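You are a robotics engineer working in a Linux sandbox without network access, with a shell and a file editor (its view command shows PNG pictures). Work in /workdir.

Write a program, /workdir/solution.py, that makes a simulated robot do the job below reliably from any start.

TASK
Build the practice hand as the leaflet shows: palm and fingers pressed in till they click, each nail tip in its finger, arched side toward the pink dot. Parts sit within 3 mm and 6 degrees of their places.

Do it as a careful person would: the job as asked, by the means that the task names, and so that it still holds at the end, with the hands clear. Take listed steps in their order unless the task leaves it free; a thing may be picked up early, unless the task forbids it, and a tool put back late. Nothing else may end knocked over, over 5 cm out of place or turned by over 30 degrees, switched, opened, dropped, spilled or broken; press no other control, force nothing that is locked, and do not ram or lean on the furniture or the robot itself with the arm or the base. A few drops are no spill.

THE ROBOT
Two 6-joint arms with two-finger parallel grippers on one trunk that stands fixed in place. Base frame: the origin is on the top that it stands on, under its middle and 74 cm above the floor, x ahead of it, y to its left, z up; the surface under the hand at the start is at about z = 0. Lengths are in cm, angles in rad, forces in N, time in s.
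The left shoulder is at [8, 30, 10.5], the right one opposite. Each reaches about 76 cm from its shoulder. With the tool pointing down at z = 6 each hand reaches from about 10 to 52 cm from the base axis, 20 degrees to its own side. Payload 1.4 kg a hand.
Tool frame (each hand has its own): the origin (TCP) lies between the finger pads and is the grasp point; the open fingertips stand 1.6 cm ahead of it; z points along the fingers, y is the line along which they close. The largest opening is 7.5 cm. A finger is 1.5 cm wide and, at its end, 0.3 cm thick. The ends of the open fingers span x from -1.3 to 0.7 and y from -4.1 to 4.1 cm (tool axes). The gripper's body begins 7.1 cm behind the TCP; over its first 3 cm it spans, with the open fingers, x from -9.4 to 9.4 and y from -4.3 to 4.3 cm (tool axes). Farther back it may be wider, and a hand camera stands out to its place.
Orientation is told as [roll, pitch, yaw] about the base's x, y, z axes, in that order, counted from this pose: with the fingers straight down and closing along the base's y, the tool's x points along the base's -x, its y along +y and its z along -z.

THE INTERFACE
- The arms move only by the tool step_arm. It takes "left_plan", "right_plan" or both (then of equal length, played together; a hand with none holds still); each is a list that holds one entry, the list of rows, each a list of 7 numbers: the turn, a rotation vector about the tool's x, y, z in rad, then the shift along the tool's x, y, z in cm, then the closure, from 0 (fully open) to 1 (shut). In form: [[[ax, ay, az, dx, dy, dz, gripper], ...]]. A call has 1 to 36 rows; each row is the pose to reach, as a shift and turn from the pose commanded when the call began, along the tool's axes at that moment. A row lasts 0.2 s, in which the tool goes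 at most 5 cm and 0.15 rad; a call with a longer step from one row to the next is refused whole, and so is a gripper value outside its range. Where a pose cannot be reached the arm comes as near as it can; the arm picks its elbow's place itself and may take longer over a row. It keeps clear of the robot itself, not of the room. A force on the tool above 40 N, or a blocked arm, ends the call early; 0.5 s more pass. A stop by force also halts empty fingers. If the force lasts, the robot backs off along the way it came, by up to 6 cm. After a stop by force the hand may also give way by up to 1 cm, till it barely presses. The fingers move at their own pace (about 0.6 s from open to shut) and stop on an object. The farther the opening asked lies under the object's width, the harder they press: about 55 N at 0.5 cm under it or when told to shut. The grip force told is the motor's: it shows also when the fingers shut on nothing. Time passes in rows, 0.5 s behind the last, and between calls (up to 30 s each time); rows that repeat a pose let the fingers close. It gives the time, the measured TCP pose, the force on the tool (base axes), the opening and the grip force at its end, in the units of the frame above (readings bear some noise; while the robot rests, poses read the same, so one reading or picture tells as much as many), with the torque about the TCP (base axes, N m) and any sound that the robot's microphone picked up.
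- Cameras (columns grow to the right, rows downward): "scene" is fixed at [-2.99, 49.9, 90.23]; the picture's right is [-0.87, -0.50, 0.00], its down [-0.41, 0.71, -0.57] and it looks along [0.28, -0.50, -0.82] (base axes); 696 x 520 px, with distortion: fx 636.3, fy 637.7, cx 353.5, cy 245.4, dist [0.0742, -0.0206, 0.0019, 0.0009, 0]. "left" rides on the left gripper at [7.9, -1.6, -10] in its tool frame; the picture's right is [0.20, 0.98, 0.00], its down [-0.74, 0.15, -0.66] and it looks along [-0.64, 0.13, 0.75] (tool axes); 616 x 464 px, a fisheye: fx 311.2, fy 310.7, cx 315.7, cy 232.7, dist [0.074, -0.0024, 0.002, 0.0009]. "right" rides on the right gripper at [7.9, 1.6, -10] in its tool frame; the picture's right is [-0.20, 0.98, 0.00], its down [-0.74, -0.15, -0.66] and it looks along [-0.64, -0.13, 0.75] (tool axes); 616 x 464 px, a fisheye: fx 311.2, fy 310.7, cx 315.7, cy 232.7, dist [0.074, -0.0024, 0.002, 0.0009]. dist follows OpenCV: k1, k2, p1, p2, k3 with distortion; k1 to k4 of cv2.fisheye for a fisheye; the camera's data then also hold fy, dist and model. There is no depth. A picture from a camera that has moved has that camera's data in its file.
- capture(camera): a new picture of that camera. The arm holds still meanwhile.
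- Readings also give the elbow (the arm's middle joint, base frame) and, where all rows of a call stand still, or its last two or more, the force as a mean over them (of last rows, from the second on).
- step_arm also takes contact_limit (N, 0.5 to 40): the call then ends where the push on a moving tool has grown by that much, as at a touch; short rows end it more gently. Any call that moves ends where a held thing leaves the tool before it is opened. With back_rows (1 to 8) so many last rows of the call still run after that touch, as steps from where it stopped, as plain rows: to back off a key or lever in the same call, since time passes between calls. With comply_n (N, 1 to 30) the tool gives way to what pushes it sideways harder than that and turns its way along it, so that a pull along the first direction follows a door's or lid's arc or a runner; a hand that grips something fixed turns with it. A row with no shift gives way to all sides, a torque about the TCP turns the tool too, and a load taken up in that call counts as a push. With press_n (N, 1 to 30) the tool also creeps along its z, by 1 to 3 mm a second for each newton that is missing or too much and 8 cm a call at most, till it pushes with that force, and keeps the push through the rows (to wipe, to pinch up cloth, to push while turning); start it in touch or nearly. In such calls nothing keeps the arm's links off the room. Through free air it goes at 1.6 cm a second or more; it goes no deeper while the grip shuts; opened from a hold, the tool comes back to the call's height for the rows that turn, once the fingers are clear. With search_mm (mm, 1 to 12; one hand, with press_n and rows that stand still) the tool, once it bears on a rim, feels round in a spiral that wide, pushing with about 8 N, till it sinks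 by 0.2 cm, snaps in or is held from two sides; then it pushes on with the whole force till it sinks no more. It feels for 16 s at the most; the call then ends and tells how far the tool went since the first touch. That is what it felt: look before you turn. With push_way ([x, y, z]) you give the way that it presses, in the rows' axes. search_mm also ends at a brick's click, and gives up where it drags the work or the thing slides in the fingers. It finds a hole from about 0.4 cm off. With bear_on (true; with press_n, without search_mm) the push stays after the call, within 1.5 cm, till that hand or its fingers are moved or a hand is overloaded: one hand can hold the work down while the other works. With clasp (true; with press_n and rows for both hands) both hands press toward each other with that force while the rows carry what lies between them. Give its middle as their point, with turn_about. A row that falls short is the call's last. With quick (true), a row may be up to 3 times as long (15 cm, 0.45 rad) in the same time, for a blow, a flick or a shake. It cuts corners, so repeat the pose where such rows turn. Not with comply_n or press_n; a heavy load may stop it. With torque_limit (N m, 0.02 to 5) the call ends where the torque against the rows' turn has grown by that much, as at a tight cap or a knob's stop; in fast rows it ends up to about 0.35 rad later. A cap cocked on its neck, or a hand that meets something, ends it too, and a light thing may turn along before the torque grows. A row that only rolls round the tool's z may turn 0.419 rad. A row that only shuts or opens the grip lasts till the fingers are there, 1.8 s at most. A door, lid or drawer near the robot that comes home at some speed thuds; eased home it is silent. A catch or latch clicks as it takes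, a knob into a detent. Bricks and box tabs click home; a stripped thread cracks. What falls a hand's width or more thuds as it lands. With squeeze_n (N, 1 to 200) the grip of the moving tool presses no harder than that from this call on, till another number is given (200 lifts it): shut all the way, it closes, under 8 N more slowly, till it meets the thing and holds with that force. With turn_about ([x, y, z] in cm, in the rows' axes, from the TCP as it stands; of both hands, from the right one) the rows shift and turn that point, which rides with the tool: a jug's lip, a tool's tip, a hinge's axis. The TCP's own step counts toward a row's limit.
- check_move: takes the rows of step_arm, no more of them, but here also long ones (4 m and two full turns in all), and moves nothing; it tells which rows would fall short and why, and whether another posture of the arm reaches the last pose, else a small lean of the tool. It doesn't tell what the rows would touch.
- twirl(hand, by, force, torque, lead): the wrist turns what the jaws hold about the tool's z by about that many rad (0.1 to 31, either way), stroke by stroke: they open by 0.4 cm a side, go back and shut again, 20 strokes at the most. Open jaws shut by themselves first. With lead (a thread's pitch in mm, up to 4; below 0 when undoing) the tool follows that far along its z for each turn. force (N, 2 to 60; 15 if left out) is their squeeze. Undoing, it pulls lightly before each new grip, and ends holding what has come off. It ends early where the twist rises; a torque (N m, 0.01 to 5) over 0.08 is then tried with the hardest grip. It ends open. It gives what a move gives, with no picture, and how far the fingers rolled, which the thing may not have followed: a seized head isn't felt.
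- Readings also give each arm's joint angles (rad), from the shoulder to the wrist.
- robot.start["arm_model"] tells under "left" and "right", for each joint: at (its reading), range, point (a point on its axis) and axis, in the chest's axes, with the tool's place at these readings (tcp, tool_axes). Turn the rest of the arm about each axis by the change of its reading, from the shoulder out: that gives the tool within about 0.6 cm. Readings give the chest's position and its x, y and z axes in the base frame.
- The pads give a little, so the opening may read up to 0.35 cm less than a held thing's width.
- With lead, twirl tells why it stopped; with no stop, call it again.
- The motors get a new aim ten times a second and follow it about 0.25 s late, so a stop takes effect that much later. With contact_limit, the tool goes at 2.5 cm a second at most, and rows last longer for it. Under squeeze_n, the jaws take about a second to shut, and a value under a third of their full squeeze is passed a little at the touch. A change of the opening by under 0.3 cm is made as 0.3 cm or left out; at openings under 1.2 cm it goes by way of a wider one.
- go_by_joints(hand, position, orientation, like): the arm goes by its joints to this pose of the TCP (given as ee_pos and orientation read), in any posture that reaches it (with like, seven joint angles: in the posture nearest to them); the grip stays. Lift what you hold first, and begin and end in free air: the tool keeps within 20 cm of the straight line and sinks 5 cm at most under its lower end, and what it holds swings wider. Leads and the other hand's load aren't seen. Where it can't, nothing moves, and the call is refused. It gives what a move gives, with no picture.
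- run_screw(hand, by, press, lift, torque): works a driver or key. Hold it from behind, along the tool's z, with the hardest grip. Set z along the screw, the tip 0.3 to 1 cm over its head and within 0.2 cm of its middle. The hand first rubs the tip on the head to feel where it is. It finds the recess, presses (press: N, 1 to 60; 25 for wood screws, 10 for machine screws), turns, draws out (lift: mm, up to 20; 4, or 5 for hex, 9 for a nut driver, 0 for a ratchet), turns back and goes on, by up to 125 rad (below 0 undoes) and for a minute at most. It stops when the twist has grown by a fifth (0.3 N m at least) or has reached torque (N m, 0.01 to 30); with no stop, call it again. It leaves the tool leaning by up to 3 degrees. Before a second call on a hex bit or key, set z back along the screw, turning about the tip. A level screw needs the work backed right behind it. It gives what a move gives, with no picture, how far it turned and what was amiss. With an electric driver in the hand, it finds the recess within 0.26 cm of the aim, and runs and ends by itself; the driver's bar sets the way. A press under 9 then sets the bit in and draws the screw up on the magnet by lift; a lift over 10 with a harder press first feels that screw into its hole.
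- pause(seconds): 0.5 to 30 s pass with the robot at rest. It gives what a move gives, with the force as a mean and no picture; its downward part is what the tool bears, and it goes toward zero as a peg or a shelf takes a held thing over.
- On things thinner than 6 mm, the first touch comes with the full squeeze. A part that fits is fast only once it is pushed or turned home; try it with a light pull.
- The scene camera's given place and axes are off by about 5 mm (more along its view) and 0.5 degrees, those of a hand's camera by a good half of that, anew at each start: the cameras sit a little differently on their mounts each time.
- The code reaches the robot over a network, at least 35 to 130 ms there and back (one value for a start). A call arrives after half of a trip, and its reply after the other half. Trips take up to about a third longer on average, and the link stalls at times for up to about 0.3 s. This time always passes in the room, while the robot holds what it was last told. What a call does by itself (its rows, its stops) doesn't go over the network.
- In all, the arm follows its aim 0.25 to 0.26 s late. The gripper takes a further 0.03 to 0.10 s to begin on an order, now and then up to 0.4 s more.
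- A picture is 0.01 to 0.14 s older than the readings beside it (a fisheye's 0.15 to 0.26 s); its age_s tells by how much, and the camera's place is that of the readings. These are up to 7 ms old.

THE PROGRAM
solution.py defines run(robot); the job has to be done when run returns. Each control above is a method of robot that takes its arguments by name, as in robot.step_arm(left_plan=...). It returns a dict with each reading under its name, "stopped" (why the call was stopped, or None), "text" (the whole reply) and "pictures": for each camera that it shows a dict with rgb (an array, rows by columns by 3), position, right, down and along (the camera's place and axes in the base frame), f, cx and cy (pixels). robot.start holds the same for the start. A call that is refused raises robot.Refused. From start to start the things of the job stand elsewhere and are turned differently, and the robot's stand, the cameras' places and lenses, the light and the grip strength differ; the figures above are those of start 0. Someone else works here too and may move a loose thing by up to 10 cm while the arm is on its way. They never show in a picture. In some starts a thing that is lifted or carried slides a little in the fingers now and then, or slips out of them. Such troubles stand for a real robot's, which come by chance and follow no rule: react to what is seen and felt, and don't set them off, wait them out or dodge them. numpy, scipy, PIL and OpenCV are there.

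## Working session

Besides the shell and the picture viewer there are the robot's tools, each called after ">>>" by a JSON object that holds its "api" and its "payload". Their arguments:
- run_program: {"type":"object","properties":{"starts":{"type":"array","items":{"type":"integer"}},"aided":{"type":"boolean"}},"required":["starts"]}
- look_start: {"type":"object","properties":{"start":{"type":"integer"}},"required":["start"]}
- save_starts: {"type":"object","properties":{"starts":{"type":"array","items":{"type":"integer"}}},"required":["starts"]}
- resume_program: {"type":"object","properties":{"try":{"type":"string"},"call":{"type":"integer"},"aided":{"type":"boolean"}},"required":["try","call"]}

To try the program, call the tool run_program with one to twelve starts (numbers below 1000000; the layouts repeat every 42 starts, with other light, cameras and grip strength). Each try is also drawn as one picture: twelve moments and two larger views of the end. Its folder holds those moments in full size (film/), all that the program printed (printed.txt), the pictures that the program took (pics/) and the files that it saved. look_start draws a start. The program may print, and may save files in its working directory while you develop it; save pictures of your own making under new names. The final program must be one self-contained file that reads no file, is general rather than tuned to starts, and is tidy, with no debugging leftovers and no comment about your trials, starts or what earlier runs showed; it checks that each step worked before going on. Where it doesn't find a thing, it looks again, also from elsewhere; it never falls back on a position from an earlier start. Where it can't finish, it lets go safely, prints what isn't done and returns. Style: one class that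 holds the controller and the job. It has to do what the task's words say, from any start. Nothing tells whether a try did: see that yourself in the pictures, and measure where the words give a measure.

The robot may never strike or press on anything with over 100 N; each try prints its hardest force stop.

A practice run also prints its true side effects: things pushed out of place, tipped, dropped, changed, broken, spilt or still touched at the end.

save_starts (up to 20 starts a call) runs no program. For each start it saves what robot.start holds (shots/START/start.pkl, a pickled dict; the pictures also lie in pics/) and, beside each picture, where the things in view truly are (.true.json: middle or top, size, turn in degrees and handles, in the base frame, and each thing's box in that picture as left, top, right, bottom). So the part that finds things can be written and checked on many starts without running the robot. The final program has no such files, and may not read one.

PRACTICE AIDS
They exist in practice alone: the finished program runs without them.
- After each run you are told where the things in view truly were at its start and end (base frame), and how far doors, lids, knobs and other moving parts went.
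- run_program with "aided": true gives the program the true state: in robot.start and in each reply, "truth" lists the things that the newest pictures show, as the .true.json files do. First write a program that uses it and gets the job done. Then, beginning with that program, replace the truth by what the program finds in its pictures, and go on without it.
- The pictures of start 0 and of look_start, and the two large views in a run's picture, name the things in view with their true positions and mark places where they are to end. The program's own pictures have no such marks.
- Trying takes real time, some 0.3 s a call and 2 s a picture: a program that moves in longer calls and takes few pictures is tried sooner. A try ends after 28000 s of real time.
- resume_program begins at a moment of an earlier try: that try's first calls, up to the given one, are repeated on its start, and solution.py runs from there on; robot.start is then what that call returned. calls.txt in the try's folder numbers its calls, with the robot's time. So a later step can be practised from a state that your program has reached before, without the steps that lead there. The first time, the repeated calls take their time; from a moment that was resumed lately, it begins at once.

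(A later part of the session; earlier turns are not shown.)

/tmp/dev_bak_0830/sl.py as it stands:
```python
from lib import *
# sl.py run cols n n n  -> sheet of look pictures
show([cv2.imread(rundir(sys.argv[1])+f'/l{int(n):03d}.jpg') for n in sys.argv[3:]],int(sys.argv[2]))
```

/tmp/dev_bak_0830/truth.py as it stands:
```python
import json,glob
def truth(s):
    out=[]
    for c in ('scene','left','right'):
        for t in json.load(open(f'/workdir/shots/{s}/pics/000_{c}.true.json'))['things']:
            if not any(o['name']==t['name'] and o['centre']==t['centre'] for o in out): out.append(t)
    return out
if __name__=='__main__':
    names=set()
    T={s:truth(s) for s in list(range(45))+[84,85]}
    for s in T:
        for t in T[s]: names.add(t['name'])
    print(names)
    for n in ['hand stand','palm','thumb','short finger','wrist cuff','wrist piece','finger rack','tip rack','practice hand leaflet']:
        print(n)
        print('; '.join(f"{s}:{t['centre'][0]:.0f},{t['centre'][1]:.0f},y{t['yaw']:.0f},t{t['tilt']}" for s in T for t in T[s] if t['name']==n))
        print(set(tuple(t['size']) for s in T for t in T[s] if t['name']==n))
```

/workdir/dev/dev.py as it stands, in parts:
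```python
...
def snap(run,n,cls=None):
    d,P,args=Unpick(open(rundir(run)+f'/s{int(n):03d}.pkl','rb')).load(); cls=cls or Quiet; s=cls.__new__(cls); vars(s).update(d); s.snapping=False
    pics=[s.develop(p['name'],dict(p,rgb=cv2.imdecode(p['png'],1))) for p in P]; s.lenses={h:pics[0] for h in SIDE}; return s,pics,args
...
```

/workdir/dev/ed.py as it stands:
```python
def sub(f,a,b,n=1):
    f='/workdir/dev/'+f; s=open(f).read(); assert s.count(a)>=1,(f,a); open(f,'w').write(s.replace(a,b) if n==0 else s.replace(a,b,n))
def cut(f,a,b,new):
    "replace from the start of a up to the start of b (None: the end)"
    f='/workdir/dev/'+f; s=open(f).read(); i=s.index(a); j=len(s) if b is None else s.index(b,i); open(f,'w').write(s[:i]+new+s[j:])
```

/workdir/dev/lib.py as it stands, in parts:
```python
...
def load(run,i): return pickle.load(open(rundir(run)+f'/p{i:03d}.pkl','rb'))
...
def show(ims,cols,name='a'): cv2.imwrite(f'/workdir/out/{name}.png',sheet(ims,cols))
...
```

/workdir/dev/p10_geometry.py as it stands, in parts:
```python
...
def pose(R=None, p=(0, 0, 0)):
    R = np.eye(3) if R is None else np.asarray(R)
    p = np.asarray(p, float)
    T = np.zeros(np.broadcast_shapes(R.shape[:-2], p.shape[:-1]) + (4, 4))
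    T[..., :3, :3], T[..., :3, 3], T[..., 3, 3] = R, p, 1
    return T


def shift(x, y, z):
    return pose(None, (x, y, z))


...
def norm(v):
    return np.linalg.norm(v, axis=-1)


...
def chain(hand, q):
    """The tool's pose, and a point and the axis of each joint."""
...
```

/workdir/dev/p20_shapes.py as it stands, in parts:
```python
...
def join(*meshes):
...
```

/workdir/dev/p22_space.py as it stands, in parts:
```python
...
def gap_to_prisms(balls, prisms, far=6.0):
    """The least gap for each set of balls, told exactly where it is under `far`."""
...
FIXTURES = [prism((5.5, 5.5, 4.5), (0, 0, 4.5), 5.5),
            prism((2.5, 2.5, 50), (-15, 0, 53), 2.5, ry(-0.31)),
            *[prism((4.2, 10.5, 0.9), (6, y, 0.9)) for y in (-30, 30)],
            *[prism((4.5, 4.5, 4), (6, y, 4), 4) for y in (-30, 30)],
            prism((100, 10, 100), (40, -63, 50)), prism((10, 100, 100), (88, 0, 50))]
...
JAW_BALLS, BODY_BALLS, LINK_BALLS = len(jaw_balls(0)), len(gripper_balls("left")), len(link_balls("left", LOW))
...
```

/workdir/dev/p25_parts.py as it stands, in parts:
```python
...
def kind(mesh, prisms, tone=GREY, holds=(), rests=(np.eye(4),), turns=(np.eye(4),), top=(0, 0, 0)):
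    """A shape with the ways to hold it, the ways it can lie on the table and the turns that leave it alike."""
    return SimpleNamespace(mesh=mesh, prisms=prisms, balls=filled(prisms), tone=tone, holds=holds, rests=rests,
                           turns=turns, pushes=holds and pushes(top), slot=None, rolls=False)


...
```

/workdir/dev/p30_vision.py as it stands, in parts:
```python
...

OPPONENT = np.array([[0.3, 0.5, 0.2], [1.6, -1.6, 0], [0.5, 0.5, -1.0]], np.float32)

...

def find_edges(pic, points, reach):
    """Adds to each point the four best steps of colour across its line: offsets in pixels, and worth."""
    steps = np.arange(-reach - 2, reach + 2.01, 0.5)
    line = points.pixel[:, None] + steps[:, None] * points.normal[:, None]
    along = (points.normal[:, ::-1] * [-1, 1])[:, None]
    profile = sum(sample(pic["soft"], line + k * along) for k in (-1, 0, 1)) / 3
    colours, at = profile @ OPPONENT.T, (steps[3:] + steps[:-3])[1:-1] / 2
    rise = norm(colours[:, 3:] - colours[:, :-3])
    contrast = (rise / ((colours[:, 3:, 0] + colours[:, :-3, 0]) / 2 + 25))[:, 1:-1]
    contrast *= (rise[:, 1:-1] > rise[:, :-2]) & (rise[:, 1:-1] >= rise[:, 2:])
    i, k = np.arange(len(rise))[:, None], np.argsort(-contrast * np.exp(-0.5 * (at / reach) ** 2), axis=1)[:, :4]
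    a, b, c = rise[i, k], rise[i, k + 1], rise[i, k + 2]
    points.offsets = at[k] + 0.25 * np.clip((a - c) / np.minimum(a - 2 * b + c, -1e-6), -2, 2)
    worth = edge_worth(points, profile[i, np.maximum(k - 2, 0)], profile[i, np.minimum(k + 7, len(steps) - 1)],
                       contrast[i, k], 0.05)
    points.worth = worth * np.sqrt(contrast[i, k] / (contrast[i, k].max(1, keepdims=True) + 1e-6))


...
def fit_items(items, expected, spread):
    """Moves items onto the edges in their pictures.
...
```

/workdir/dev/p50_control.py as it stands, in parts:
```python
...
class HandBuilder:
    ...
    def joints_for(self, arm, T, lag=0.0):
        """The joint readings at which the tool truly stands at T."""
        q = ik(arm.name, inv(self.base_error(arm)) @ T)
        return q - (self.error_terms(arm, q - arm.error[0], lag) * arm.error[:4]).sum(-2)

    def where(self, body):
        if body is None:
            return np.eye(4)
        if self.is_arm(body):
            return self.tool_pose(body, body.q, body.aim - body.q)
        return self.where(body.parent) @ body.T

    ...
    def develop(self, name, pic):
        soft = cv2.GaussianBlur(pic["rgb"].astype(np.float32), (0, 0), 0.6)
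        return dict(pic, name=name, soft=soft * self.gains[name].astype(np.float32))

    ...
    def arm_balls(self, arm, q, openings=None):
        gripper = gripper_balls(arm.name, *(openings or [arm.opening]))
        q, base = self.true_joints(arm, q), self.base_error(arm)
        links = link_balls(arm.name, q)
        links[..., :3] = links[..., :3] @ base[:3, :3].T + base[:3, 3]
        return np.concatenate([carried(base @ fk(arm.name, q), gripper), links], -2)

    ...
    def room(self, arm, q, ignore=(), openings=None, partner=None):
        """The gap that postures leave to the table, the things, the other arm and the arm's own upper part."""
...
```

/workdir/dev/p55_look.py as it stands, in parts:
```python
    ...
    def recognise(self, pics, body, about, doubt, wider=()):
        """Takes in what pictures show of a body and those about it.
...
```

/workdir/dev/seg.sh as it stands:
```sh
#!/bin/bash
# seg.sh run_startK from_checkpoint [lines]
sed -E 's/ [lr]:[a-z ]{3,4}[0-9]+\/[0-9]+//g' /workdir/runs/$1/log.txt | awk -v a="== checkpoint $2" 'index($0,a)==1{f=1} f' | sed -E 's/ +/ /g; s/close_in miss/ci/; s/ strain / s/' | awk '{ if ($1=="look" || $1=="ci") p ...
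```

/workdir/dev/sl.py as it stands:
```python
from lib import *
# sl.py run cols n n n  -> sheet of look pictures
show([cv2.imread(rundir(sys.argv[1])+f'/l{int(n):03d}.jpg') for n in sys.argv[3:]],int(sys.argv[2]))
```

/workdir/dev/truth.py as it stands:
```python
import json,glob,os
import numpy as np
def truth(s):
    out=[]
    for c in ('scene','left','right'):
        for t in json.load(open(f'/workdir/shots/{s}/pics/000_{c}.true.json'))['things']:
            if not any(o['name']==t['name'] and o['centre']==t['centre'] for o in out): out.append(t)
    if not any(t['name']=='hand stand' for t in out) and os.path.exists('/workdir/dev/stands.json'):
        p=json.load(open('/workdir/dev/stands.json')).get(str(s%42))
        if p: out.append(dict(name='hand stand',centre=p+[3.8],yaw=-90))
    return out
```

```bash
cd /workdir/dev; cat > e.py <<'EOF'
from ed import *
sub('p30_vision.py','''    contrast = (rise / ((colours[:, 3:, 0] + colours[:, :-3, 0]) / 2 + 25))[:, 1:-1]
''','''    contrast = (above_grain(pic, rise) / ((colours[:, 3:, 0] + colours[:, :-3, 0]) / 2 + 25))[:, 1:-1]
''')
sub('p30_vision.py','''def find_edges(''','''def grain(soft):
    """The usual step of colour that noise alone makes in a picture."""
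    colours = cv2.blur(soft, (1, 3))[60:-60, 60:-60] @ OPPONENT.T
    return np.median(norm(colours[:, 2:] - (colours[:, 1:-1] + colours[:, :-2]) / 2))


def above_grain(pic, rise):
    return np.sqrt(np.maximum(rise ** 2 - (GRAIN * pic["grain"]) ** 2, 0))


def find_edges(''')
sub('p30_vision.py','OPPONENT = ','GRAIN = 2.0\nOPPONENT = ')
sub('p50_control.py','''        soft = cv2.GaussianBlur(pic["rgb"].astype(np.float32), (0, 0), 0.6)
        return dict(pic, name=name, soft=soft * self.gains[name].astype(np.float32))''','''        soft = cv2.GaussianBlur(pic["rgb"].astype(np.float32), (0, 0), 0.6) * self.gains[name].astype(np.float32)
        return dict(pic, name=name, soft=soft, grain=grain(soft))''')
EOF
python e.py; cat > nl.py <<'EOF'
from dev import *
import lib,collections
rng=np.random.default_rng(0); R=collections.defaultdict(list); KS=(0,1.5,2,2.5,3)
for run in sorted(glob.glob('/workdir/runs/033_*'))[int(sys.argv[1])::2]:
    for f in sorted(glob.glob(run+'/s*.pkl'))[2::5]:
        s,pics,args=snap(run.split('/')[-1],f[-7:-4])
        if args[2] is None: continue
        lib.GRAIN=0
        if not s.recognise(pics,*args): continue
        for it in s.fit.items:
            if it.count<40: continue
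            T=it.T; a=rng.uniform(0,7); Tn=pose(None,np.array([np.cos(a),np.sin(a),0])*norm(T[:3,3])*14/311)@T; row=[]
            for k in KS:
                lib.GRAIN=k
                for T0 in (T,Tn):
                    it.T=T0; fit_items([it],np.zeros(6),np.diag(np.square([.03,.03,.03,.005,.005,.005]))); row.append(it.score)
            it.T=T; n=it.body.name.split()[-1]; R[(n,it.pic['grain']>1.5)].append(row)
pickle.dump(R,open(f'/tmp/nl{sys.argv[1]}.pkl','wb'))
EOF
(python nl.py 0 &  python nl.py 1; wait); python - <<'EOF'
import pickle,numpy as np
A,B=[pickle.load(open(f'/tmp/nl{i}.pkl','rb')) for i in (0,1)]
for k in sorted(set(A)|set(B)):
    r=np.array(A.get(k,[])+B.get(k,[])); print('%-8s %d n=%3d'%(k[0],k[1],len(r)),' | '.join('%2.0f %2.0f / %2.0f %2.0f'%(*(100*np.percentile(r[:,2*i],[10,50])),*(100*np.percentile(r[:,2*i+1],[50,90]))) for i in range(5)))
EOF
```

```text
cuff     0 n= 77 64 77 / 29 39 | 64 77 / 23 32 | 63 77 / 20 30 | 60 77 / 18 29 | 59 77 / 17 29
cuff     1 n= 79 65 77 / 38 45 | 64 77 / 24 35 | 63 77 / 19 32 | 60 75 / 16 30 | 57 74 / 14 29
finger   0 n=296 66 74 / 31 47 | 66 74 / 26 44 | 65 74 / 23 43 | 65 73 / 21 42 | 64 73 / 20 42
finger   1 n=231 62 72 / 36 51 | 57 71 / 26 43 | 55 70 / 21 39 | 51 69 / 18 36 | 50 68 / 17 33
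nail     0 n=127 72 80 / 20 44 | 72 80 / 17 43 | 72 80 / 16 42 | 72 80 / 15 42 | 72 80 / 14 42
nail     1 n= 73 64 77 / 21 41 | 63 77 / 16 38 | 62 77 / 14 36 | 62 77 / 13 33 | 61 77 / 11 31
palm     0 n=116 71 75 / 26 35 | 70 75 / 21 29 | 70 75 / 19 26 | 69 75 / 17 25 | 69 74 / 17 24
palm     1 n= 86 71 76 / 33 46 | 69 74 / 22 32 | 68 73 / 18 28 | 66 72 / 15 26 | 64 71 / 13 25
piece    0 n= 66 73 78 / 28 43 | 70 78 / 19 35 | 69 78 / 15 30 | 67 77 / 13 27 | 65 77 / 11 26
piece    1 n= 50 69 77 / 38 45 | 64 76 / 21 28 | 56 74 / 14 22 | 44 71 / 10 19 | 22 69 /  8 16
rack     0 n= 11 84 85 / 25 43 | 84 85 / 18 46 | 84 85 / 15 48 | 84 85 / 13 47 | 84 85 / 11 47
rack     1 n=  6 83 84 / 28 47 | 83 84 / 15 33 | 83 84 /  8 29 | 83 84 /  5 26 | 83 84 /  4 25
stand    0 n= 87 77 82 / 35 45 | 77 82 / 21 30 | 77 82 / 17 26 | 76 82 / 14 22 | 76 82 / 12 21
stand    1 n= 91 72 81 / 44 55 | 68 80 / 24 34 | 66 80 / 16 25 | 63 80 / 12 21 | 63 79 /  9 19
thumb    0 n= 53 70 75 / 24 39 | 69 75 / 20 34 | 69 75 / 18 32 | 69 75 / 17 30 | 69 75 / 16 29
thumb    1 n= 35 69 76 / 30 44 | 68 75 / 21 39 | 67 75 / 17 32 | 65 75 / 14 28 | 61 73 / 13 25
```

```bash
cd /workdir/dev; W=250 ./seg.sh 033_start46 thumb 110 | grep -v wriggle | grep -vE "peck [2-8]" | cut -c1-230 | head -64
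```

```text
== checkpoint thumb: call 705 t=1268
 search 126 short+2.4/79,2.4/79
 look 127 short q0.78 try0 s0; roll [-9, -15, -39, -33, -32, -31, -3]
pick short finger right 7.8 tool z [ 0. 0.966 -0.259] y [ 1. -0. 0.]
 look 128 short q0.77 try0 s2; roll [-15, -29, -35, -32, -35, -34, 1]
 ci 2.2 [-0.455 0.589 -0.653]; ci 0 [ 0.821 0.103 -0.241]; grasp width 1.67 1.8
 look 129 short q0.75 try0 s4; roll [-39, -50, -44]
held inf 6.9
 look 130 short q0.74 try0 s1; roll [-40, -58, -42]
 look 131 short q0.75 try1 s30; roll [-42, -35, -45]
 ci 2.2 [-1.466 -0.716 -0.549]; ci 0 [0.739 1.283 0.44 ]; grasp width 0.78 0.9
 look 132 short q0.76 try0 s1; roll [-33, -4, -29]
held inf 4.2
 look 133 short q0.74 try0 s0; roll [-6, 25, -11]
short finger: the short finger is turned another way
held inf 4.2
 look 134 short q0.70 try0 s1; roll [-34, -21, -35]
 look 135 short q0.66 try3 s37; roll [-26, -18, -40]
 ci 2.2 [-1.599 0.532 -1.249]; ci 0 [-0.08 0.962 0.315]; grasp width 1.68 1.8
 look 136 short q0.63 try0 s6; roll [4, -5, -15]
held 1.1 False
 look 137 short q0.63 try1 s86; roll [-2, -3, -11]
 look 138 short q0.62 try1 s88; peck 0 miss ( 0.7 0.5 -2.8|-0.6 -0.4 -0.1) off ( 1.9 0.5 1.8|-0.4 -0.7 -1.9)
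 look 139 short q0.64 try1 s32; peck 1 miss ( 0.8 -0.6 6.4| 0.4 0.6 -0.3) off ( 1.3 -0.5 -0.1| 0.3 0.3 -0.7)
 look 147 short q0.65 try0 s20; peck 9 miss ( 0.3 0.1 6.1| 0.2 0.4 0.0) off ( 0.3 0.0 -0.4| 0.1 0.3 -0.7)
short finger: the short finger doesn't go into its place
held 4.2 False
 look 148 short q0.67 try0 s26; roll [4, -4, -10]
 look 149 short q0.64 try0 s25; peck 0 miss ( 0.5 0.7 -2.1|-0.5 -0.2 -0.0) off ( 1.5 1.5 1.8|-0.5 0.1 0.0)
 look 150 short q0.62 try0 s21; peck 1 miss ( 0.3 -0.3 6.2| 0.6 0.5 -0.1) off ( 0.6 0.1 -0.4| 0.7 0.0 -0.3)
 look 158 short q0.64 try1 s53; peck 9 miss ( 0.0 0.2 5.7| 0.3 0.3 -0.1) off ( 0.2 0.6 -0.6|-0.0 -0.3 -0.3)
short finger: the short finger doesn't go into its place
held inf 7.5
 look 159 short q0.64 try0 s2; roll [10, 7, -11]
 look 160 short q0.66 try0 s7; roll [15, 10, -9]
short finger: the short finger is turned another way
held inf 7.4
 look 161 short q0.67 try0 s1; roll [-8, -22, -16]
 look 162 short q0.63 try0 s15; roll [-4, -18, -16]
 ci 2.2 [-1.771 0.442 1.529]; ci 0 [ 1.483 0.064 -1.506]; ci 0 [-0.829 -0.061 0.029]; grasp width 0.87 0.72
 look 163 short q0.68 try0 s8; roll [13, -13, 5]
short finger: the short finger is turned another way
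held inf 4.7
 look 164 short q0.71 try0 s0; roll [-6, 10, -5]
short finger: the short finger is turned another way
held inf 4.7
 look 165 short q0.74 try0 s0; roll [-17, -7, -15]
 look 166 short q0.64 try0 s5; roll [-19, -4, -29]
 ci 2.2 [ 0.545 -2.897 0.479]; ci 0 [-1.155 0.534 -1.012]; grasp width 1.69 1.8
 look 167 short q0.65 try0 s13; roll [-11, 3, 2]
held inf 7.5
 look 168 short q0.54 try33 s1; roll [-1, 21, 17]
short finger: the short finger is turned another way
held inf 7.5
 look 169 short q0.65 try0 s5; roll [-5, -26, -21]
 look 170 short q0.69 try0 s17; roll [-15, -29, -28]
 ci 2.2 [ 0.335 0.481 -1.228]; ci 0 [-0.113 1.272 -0.383]; grasp width 0.78 0.9
 look 171 short q0.71 try0 s1; roll [-34, -43, -29]
held inf 4.8
 look 172 short q0.65 try3 s8; roll [-4, 1, -3]
 look 173 short q0.64 try0 s12; roll [-8, -4, -13]
 ci 2.2 [-0.042 1.959 0.563]; ci 0 [ 1.149 0.245 -0.671]; grasp width 1.69 1.8
 look 174 short q0.72 try0 s9; roll [-23, -16, -13]
held 4.2 False
```

```bash
cd /workdir/dev; python sl.py 033_start46 2 131 132 133 136
```

```text
(no output)
```

View /workdir/out/a.png

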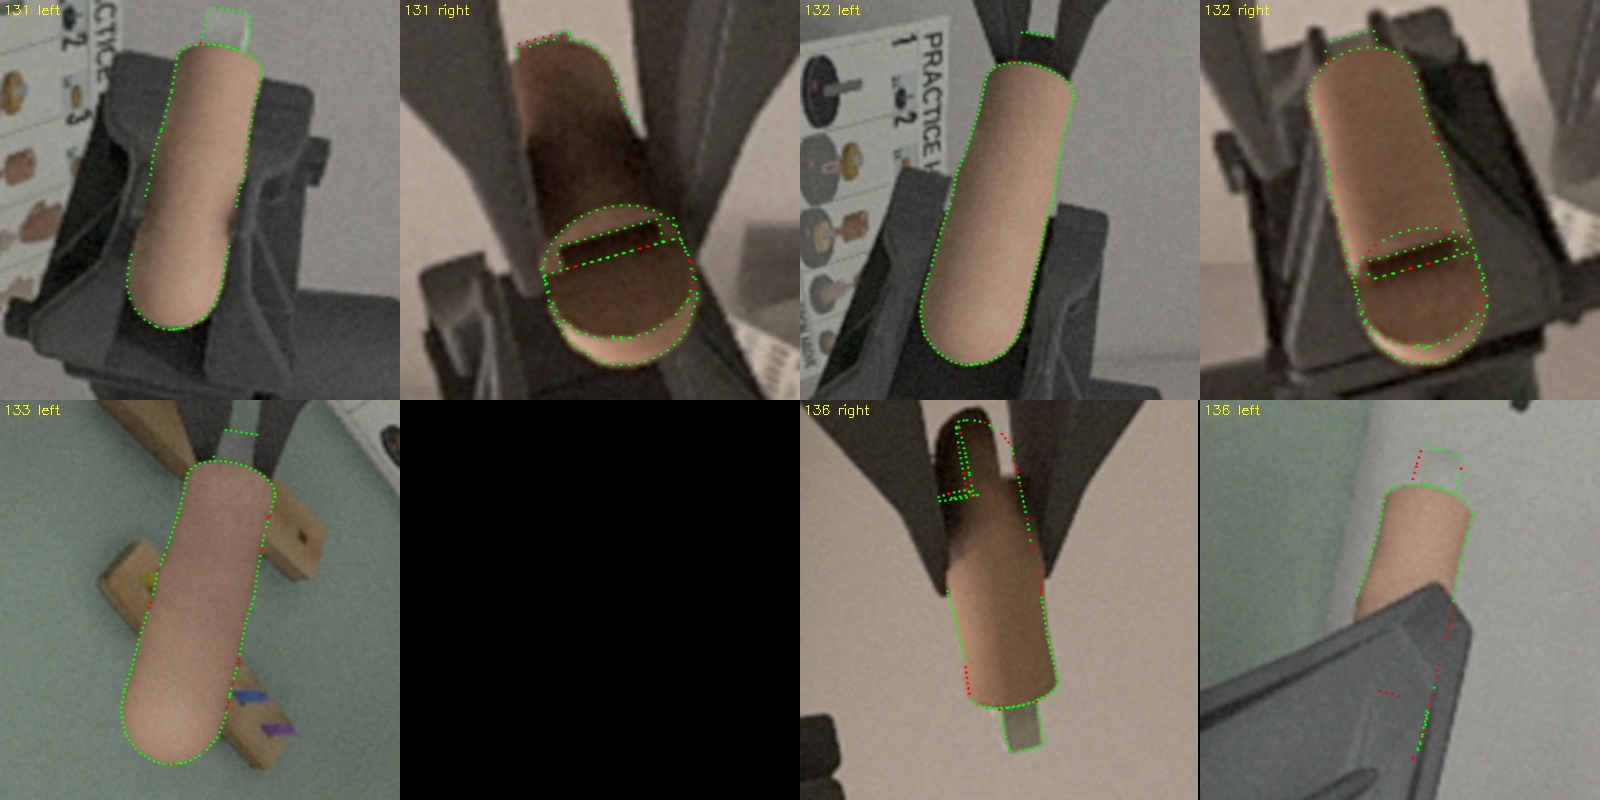

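```bash
cd /workdir/dev; grep -B3 -A1 "stopped: None" ../runs/033_start14/log.txt | cut -c1-330 | head -24; for r in 43 11; do grep -B5 -A3 "doesn't show in the jaws" ../runs/033_start$r/log.txt | cut -c1-150; done
```

```text
   roll [-8, -11, -11, -15, -15, -3, -4]
pick short finger right 4.7 tool z [0.    0.707 0.707] y [-1.  0.  0.]
      ! 477 step_arm None {'right hand out of reach, approached as far as the arm can': "row 22 (row 22: the arm would meet the robot's body; short by 0.4 cm and 0.0 rad)"}
short finger: the right arm was stopped: None
pick short finger right 4.7 tool z [0.    0.707 0.707] y [-1.  0.  0.]
      ! 480 step_arm None {'right hand out of reach, approached as far as the arm can': "row 7 (row 7: the arm would meet the robot's body; short by 0.5 cm and 0.0 rad)"}
short finger: the right arm was stopped: None
pick short finger right 4.7 tool z [0.    0.707 0.707] y [-1.  0.  0.]
      ! 483 step_arm None {'right hand out of reach, approached as far as the arm can': "row 6 (row 6: the arm would meet the robot's body; short by 0.5 cm and 0.0 rad)"}
short finger: the right arm was stopped: None
pick short finger right 4.7 tool z [0.    0.707 0.707] y [-1.  0.  0.]
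      ! 486 step_arm None {'right hand out of reach, approached as far as the arm can': "row 5 (row 5: the arm would meet the robot's body; short by 0.6 cm and 0.017 rad)"}
short finger: the right arm was stopped: None
pick short finger right 4.8 tool z [0.    0.707 0.707] y [-1.  0.  0.]
      ! 489 step_arm None {'right hand out of reach, approached as far as the arm can': "row 5 (row 5: the arm would meet the robot's body; short by 0.4 cm and 0.0 rad)"}
short finger: the right arm was stopped: None
pick short finger right 4.8 tool z [0.    0.707 0.707] y [-1.  0.  0.]
      ! 492 step_arm None {'right hand out of reach, approached as far as the arm can': "row 5 (row 5: the arm would meet the robot's body; short by 0.4 cm and 0.0 rad)"}
short finger: the right arm was stopped: None
pick short finger right 5.0 tool z [0.    0.707 0.707] y [-1.  0.  0.]
      ! 495 step_arm None {'right hand out of reach, approached as far as the arm can': "row 4 (row 4: the arm would meet the robot's body; short by 0.4 cm and 0.0 rad)"}
short finger: the right arm was stopped: None
pick short finger right 5.1 tool z [0.    0.866 0.5  ] y [1. 0. 0.]
      look 123 tip ra q0.83 try0 strain 2 r:tip 85/219 r:blue46/35 r:purp63/31
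   close_in miss 2.2 [-0.442  0.663 -1.415]
   close_in miss 0 [-0.482 -0.845  1.038]
   grasp width 0.16 0.32
      look 124 purple q0.44 try33 strain 0 
purple nail: the purple nail doesn't show in the jaws
      look 125 tip ra q0.76 try0 strain 9 r:tip 83/67 r:blue67/76 r:purp78/75
      look 126 purple q0.73 try0 strain 1 r:tip 83/69 r:blue68/76 r:purp79/74
pick purple nail right 8.1 tool z [-0.259  0.    -0.966] y [ 0. -1.  0.]
      look 138 tip ra q0.81 try0 strain 6 r:tip 83/239 r:teal15/33 r:blue21/33
   close_in miss 2.2 [-0.514 -0.698 -0.068]
   close_in miss 0 [0.512 0.405 0.236]
   grasp width 0.18 0.32
      look 139 teal n q0.29 try33 strain 0 r:teal36/23
teal nail: the teal nail doesn't show in the jaws
      look 140 tip ra q0.83 try0 strain 27 r:tip 84/359 r:teal72/49 r:blue72/51
      look 141 teal n q0.64 try0 strain 14 r:tip 84/356 r:teal72/49 r:blue72/51
pick teal nail right 2.1 tool z [-0.643  0.    -0.766] y [ 0. -1.  0.]
--
      look 149 tip ra q0.82 try0 strain 4 r:tip 84/248 r:blue37/24
   close_in miss 2.2 [-0.769  0.725 -0.929]
   close_in miss 0 [-0.031 -0.113 -0.125]
   grasp width 0.18 0.32
      look 150 blue n q0.40 try33 strain 0 r:blue48/28
blue nail: the blue nail doesn't show in the jaws
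      look 151 tip ra q0.84 try0 strain 5 r:tip 85/389 r:blue74/39
      look 152 blue n q0.65 try0 strain 1 r:tip 85/389 r:blue74/41
pick blue nail right 8.7 tool z [ 0.259  0.    -0.966] y [0. 1. 0.]
```

```bash
cd /workdir/dev; cat > v2.py <<'EOF'
import cv2,sys
ims=[cv2.imread(f'/workdir/runs/{a.split(":")[0]}/l{int(a.split(":")[1]):03d}.jpg') for a in sys.argv[1:]]
ims=[i[:,:400] if i[:,400:].max()<30 else i for i in ims]
from lib import show
show(ims,4 if max(i.shape[1] for i in ims)<500 else 2)
EOF
python v2.py 033_start43:123 033_start43:124 033_start11:138 033_start11:139 033_start11:149 033_start11:150 033_start11:151 033_start11:141; grep -B8 "look 124" ../runs/033_start43/log.txt | grep pick;  grep -B8 -E "look 139|look 150" ../runs/033_start11/log.txt | grep pick
```

```text
pick purple nail right 8.1 tool z [-0.259  0.    -0.966] y [0. 1. 0.]
pick teal nail right 2.1 tool z [-0.643  0.    -0.766] y [0. 1. 0.]
pick blue nail right 8.7 tool z [ 0.259  0.    -0.966] y [ 0. -1.  0.]
```

View /workdir/out/a.png

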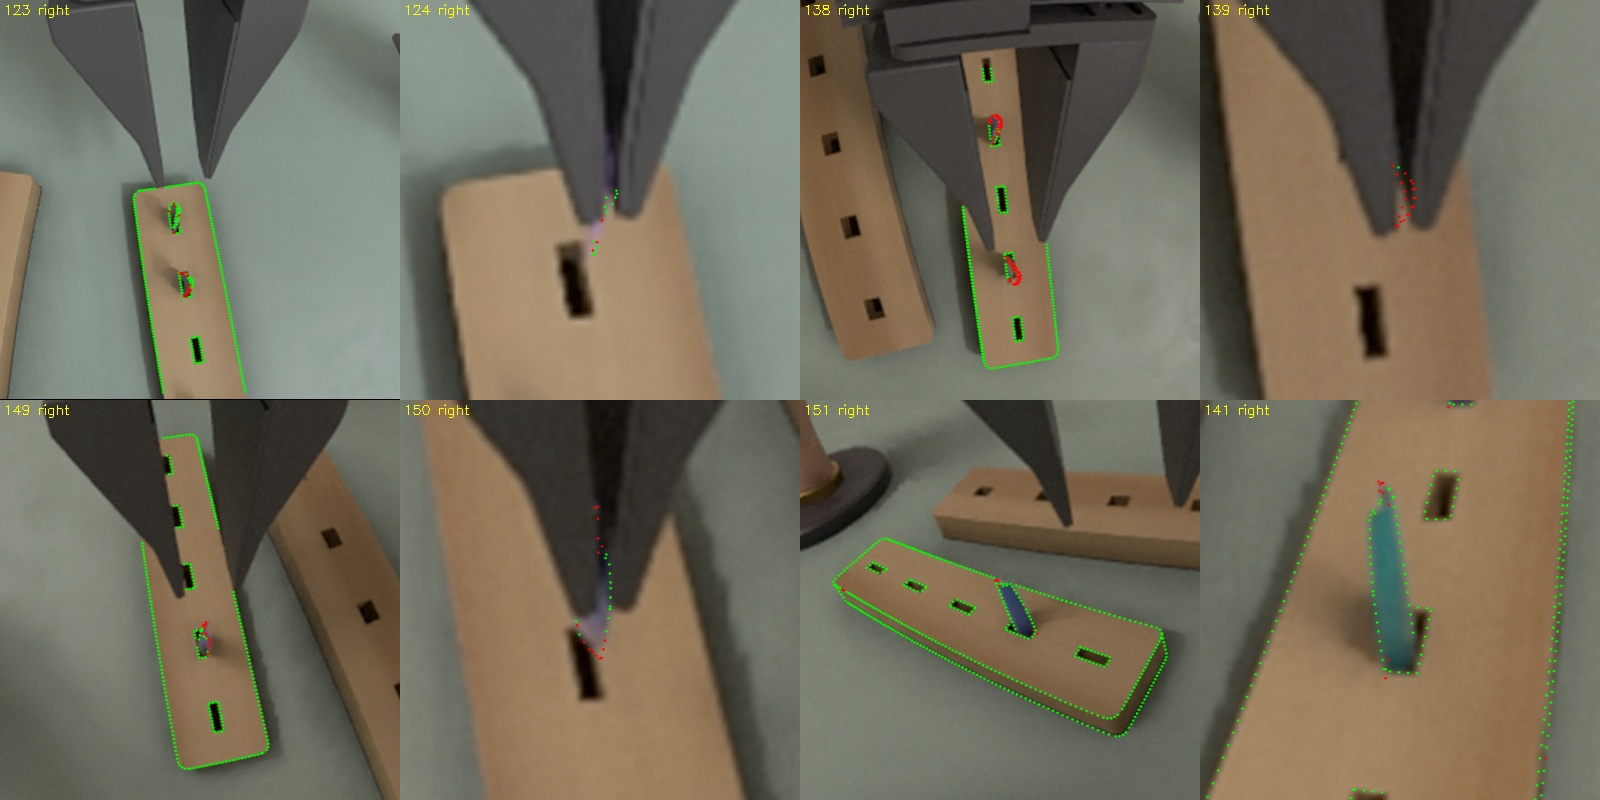

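```bash
cd /workdir/dev; grep -B4 "! 477" ../runs/033_start14/log.txt | cut -c1-100; cat > v3.py <<'EOF'
from dev import *
s,pics,args=snap('033_start14',sys.argv[1]); p=args[0]; s.recognise(pics,*args); a=s.arms['right']
for h in p.kind.holds:
    if norm(h.T[:3,2]-[0,.707,.707])<.01 and norm(h.T[:3,1]-[-1,0,0])<.01 or norm(h.T[:3,2]-[0,.866,.5])<.01 and norm(h.T[:3,1]-[1,0,0])<.01:
        q=s.joints_for(a,s.where(p)@h.T@shift(0,0,-4)); B=s.arm_balls(a,q); body=B[JAW_BALLS:-LINK_BALLS]; L=B[-LINK_BALLS:]
        g=cdist(body[:,:3],L[:,:3])-body[:,3:]-L[:,3]
        print(h.cost,q,s.room(a,q,[p]),'\n',g.min(0)[:10].round(1),g.min(0)[:10].argmin(),g[:,:10].min(1).round(1)); print(chain('right',q)[1], gap_to_prisms(B[JAW_BALLS:],FIXTURES[:6]))
EOF
python v3.py $(grep -B4 "! 477" ../runs/033_start14/log.txt | grep look | tail -1 | awk '{print $2}'); grep -l "robot's body" ../runs/0{29,30,31,32,33}*/log.txt
```

```text
      search 87 short+2.4/77,2.4/77
      look 88 short  q0.77 try0 strain 1 r:shor80/183
   roll [-8, -11, -11, -15, -15, -3, -4]
pick short finger right 4.7 tool z [0.    0.707 0.707] y [-1.  0.  0.]
      ! 477 step_arm None {'right hand out of reach, approached as far as the arm can': "row 22 (row
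0.8 [-0.7   -0.547  2.634  0.673  0.673 -0.913] 2.5840567501990064 
 [ 2.7  8.2 10.9 14.2 17.6 21.1 18.5 18.5 21.1 16.5] 0 [12.2 10.2  8.5 10.6  8.4  6.5  9.1  6.7  4.5  6.3  6.   5.1  3.4  2.7]
[[  6.    -30.     10.5  ]
 [  7.53  -31.289  10.5  ]
 [ -2.971 -22.443  33.049]
 [ 15.588 -38.077  26.166]
 [ 17.692 -39.85   19.297]
 [ 17.692 -39.85   19.297]] -3.4424471272033124
0.8 [-0.854 -0.481  2.663  0.835  0.482  1.961] 1.7581992464795615 
 [ 1.8  6.4  9.4 13.  16.6 20.3 17.9 17.9 20.4 15.9] 0 [ 1.8  4.4  7.1  3.2  5.5  8.1  5.2  7.2  9.5  3.8  4.   9.6 12.6 15.6]
[[  6.    -30.     10.5  ]
 [  7.313 -31.508  10.5  ]
 [ -0.709 -22.296  33.904]
 [ 14.728 -40.023  24.755]
 [ 15.334 -40.719  17.413]
 [ 15.334 -40.719  17.413]] -3.4463971064896572
0.0 [-0.997 -0.481  2.658  0.919  0.496  1.799] 0.8093281295780201 
 [ 0.8  5.9  8.9 12.4 16.1 19.8 17.5 17.5 20.1 15.6] 0 [ 0.8  3.6  6.5  2.   4.5  7.2  3.8  6.   8.5  3.   3.6  8.6 11.4 14.2]
[[  6.    -30.     10.5  ]
 [  7.086 -31.68   10.5  ]
 [  0.452 -21.415  33.9  ]
 [ 13.238 -41.199  24.882]
 [ 13.423 -41.487  17.49 ]
 [ 13.423 -41.487  17.49 ]] -3.4506858003664522
0.0 [-0.826 -0.559  2.627  0.795  0.715 -1.069] 1.9780733932253662 
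 [ 2.5  7.4 10.1 13.5 17.  20.5 18.1 18.1 20.6 16.1] 0 [11.   8.9  7.   9.4  7.1  5.   8.1  5.5  3.2  5.3  5.3  4.5  3.1  2.5]
[[  6.    -30.     10.5  ]
 [  7.356 -31.471  10.5  ]
 [ -2.137 -21.173  32.879]
 [ 14.399 -39.112  26.477]
 [ 15.779 -40.609  19.362]
 [ 15.779 -40.609  19.362]] -3.445616837142442
../runs/029_start16/log.txt
../runs/032_start5/log.txt
../runs/033_start14/log.txt
../runs/033_start36/log.txt
```

```bash
cd /workdir/dev; grep -B3 -A3 "robot's body" ../runs/033_start36/log.txt | cut -c1-210 | head -24; grep -B6 "don't get to" ../runs/033_start14/log.txt | cut -c1-100; grep -B4 -A4 "no free way" ../runs/033_start55/log.txt | cut -c1-120
```

```text
pick wrist piece right 0.7 tool z [-0.259  0.    -0.966] y [ 0. -1.  0.]
      look 28 wrist  q0.79 try0 strain 2 r:wris81/198
   close_in miss 2.2 [ 0.846 -1.324  0.241]
      ! 135 step_arm None {'right hand out of reach, approached as far as the arm can': "row 15 (row 15: the arm would meet the robot's body; short by 0.4 cm and 0.0 rad)"}
   close_in miss 0 [ -0.196   0.956 -13.172]
      ! 138 step_arm None {'right hand out of reach, approached as far as the arm can': "row 16 (row 16: the arm would meet the robot's body; short by 0.6 cm and 0.0 rad)"}
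   close_in miss 0 [  0.111   0.722 -13.166]
      ! 141 step_arm None {'right hand out of reach, approached as far as the arm can': "row 16 (row 16: the arm would meet the robot's body; short by 0.6 cm and 0.0 rad)"}
   close_in miss 0 [ -0.472   0.417 -12.857]
      ! 144 step_arm None {'right hand out of reach, approached as far as the arm can': "row 16 (row 16: the arm would meet the robot's body; short by 0.6 cm and 0.0 rad)"}
   close_in miss 0 [ -0.763  -0.392 -12.906]
wrist piece: the jaws don't get to the wrist piece
pick wrist piece right 1.3 tool z [-0.707  0.    -0.707] y [ 0. -1.  0.]
      look 72 thumb q0.73 try0 strain 3 r:thum77/122
   close_in miss 2.2 [-0.651 -0.195 -1.276]
   close_in miss 0 [-0.01  -1.035 -3.283]
   close_in miss 0 [ 0.342  0.348 -2.84 ]
   close_in miss 0 [ 0.347 -0.407 -2.963]
   close_in miss 0 [ 3.139  0.259 -3.358]
thumb: the jaws don't get to the thumb
--
      look 114 purple q0.70 try0 strain 5 r:purp82/68 l:purp65/61
   close_in miss 2.2 [ 0.958 -0.206 -0.705]
   close_in miss 0 [ 2.945  2.3   -1.643]
   close_in miss 0 [ 1.258  0.736 -1.209]
   close_in miss 0 [-2.895 -0.831  2.171]
   close_in miss 0 [ 3.106  0.866 -1.728]
purple nail: the jaws don't get to the purple nail
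   grasp width 6.52 6.55
      look 37 palm q0.78 try0 strain 0 l:palm80/281
held inf 5.9
      look 38 palm q0.77 try0 strain 0 l:palm79/280
palm: no free way for the right arm
held inf 5.9
      look 39 palm q0.74 try0 strain 0 l:palm76/280
      look 40 palm q0.76 try0 strain 1 r:palm78/195 l:palm76/279
   close_in miss 2.2 [ 0.694 -0.656 -0.769]
```

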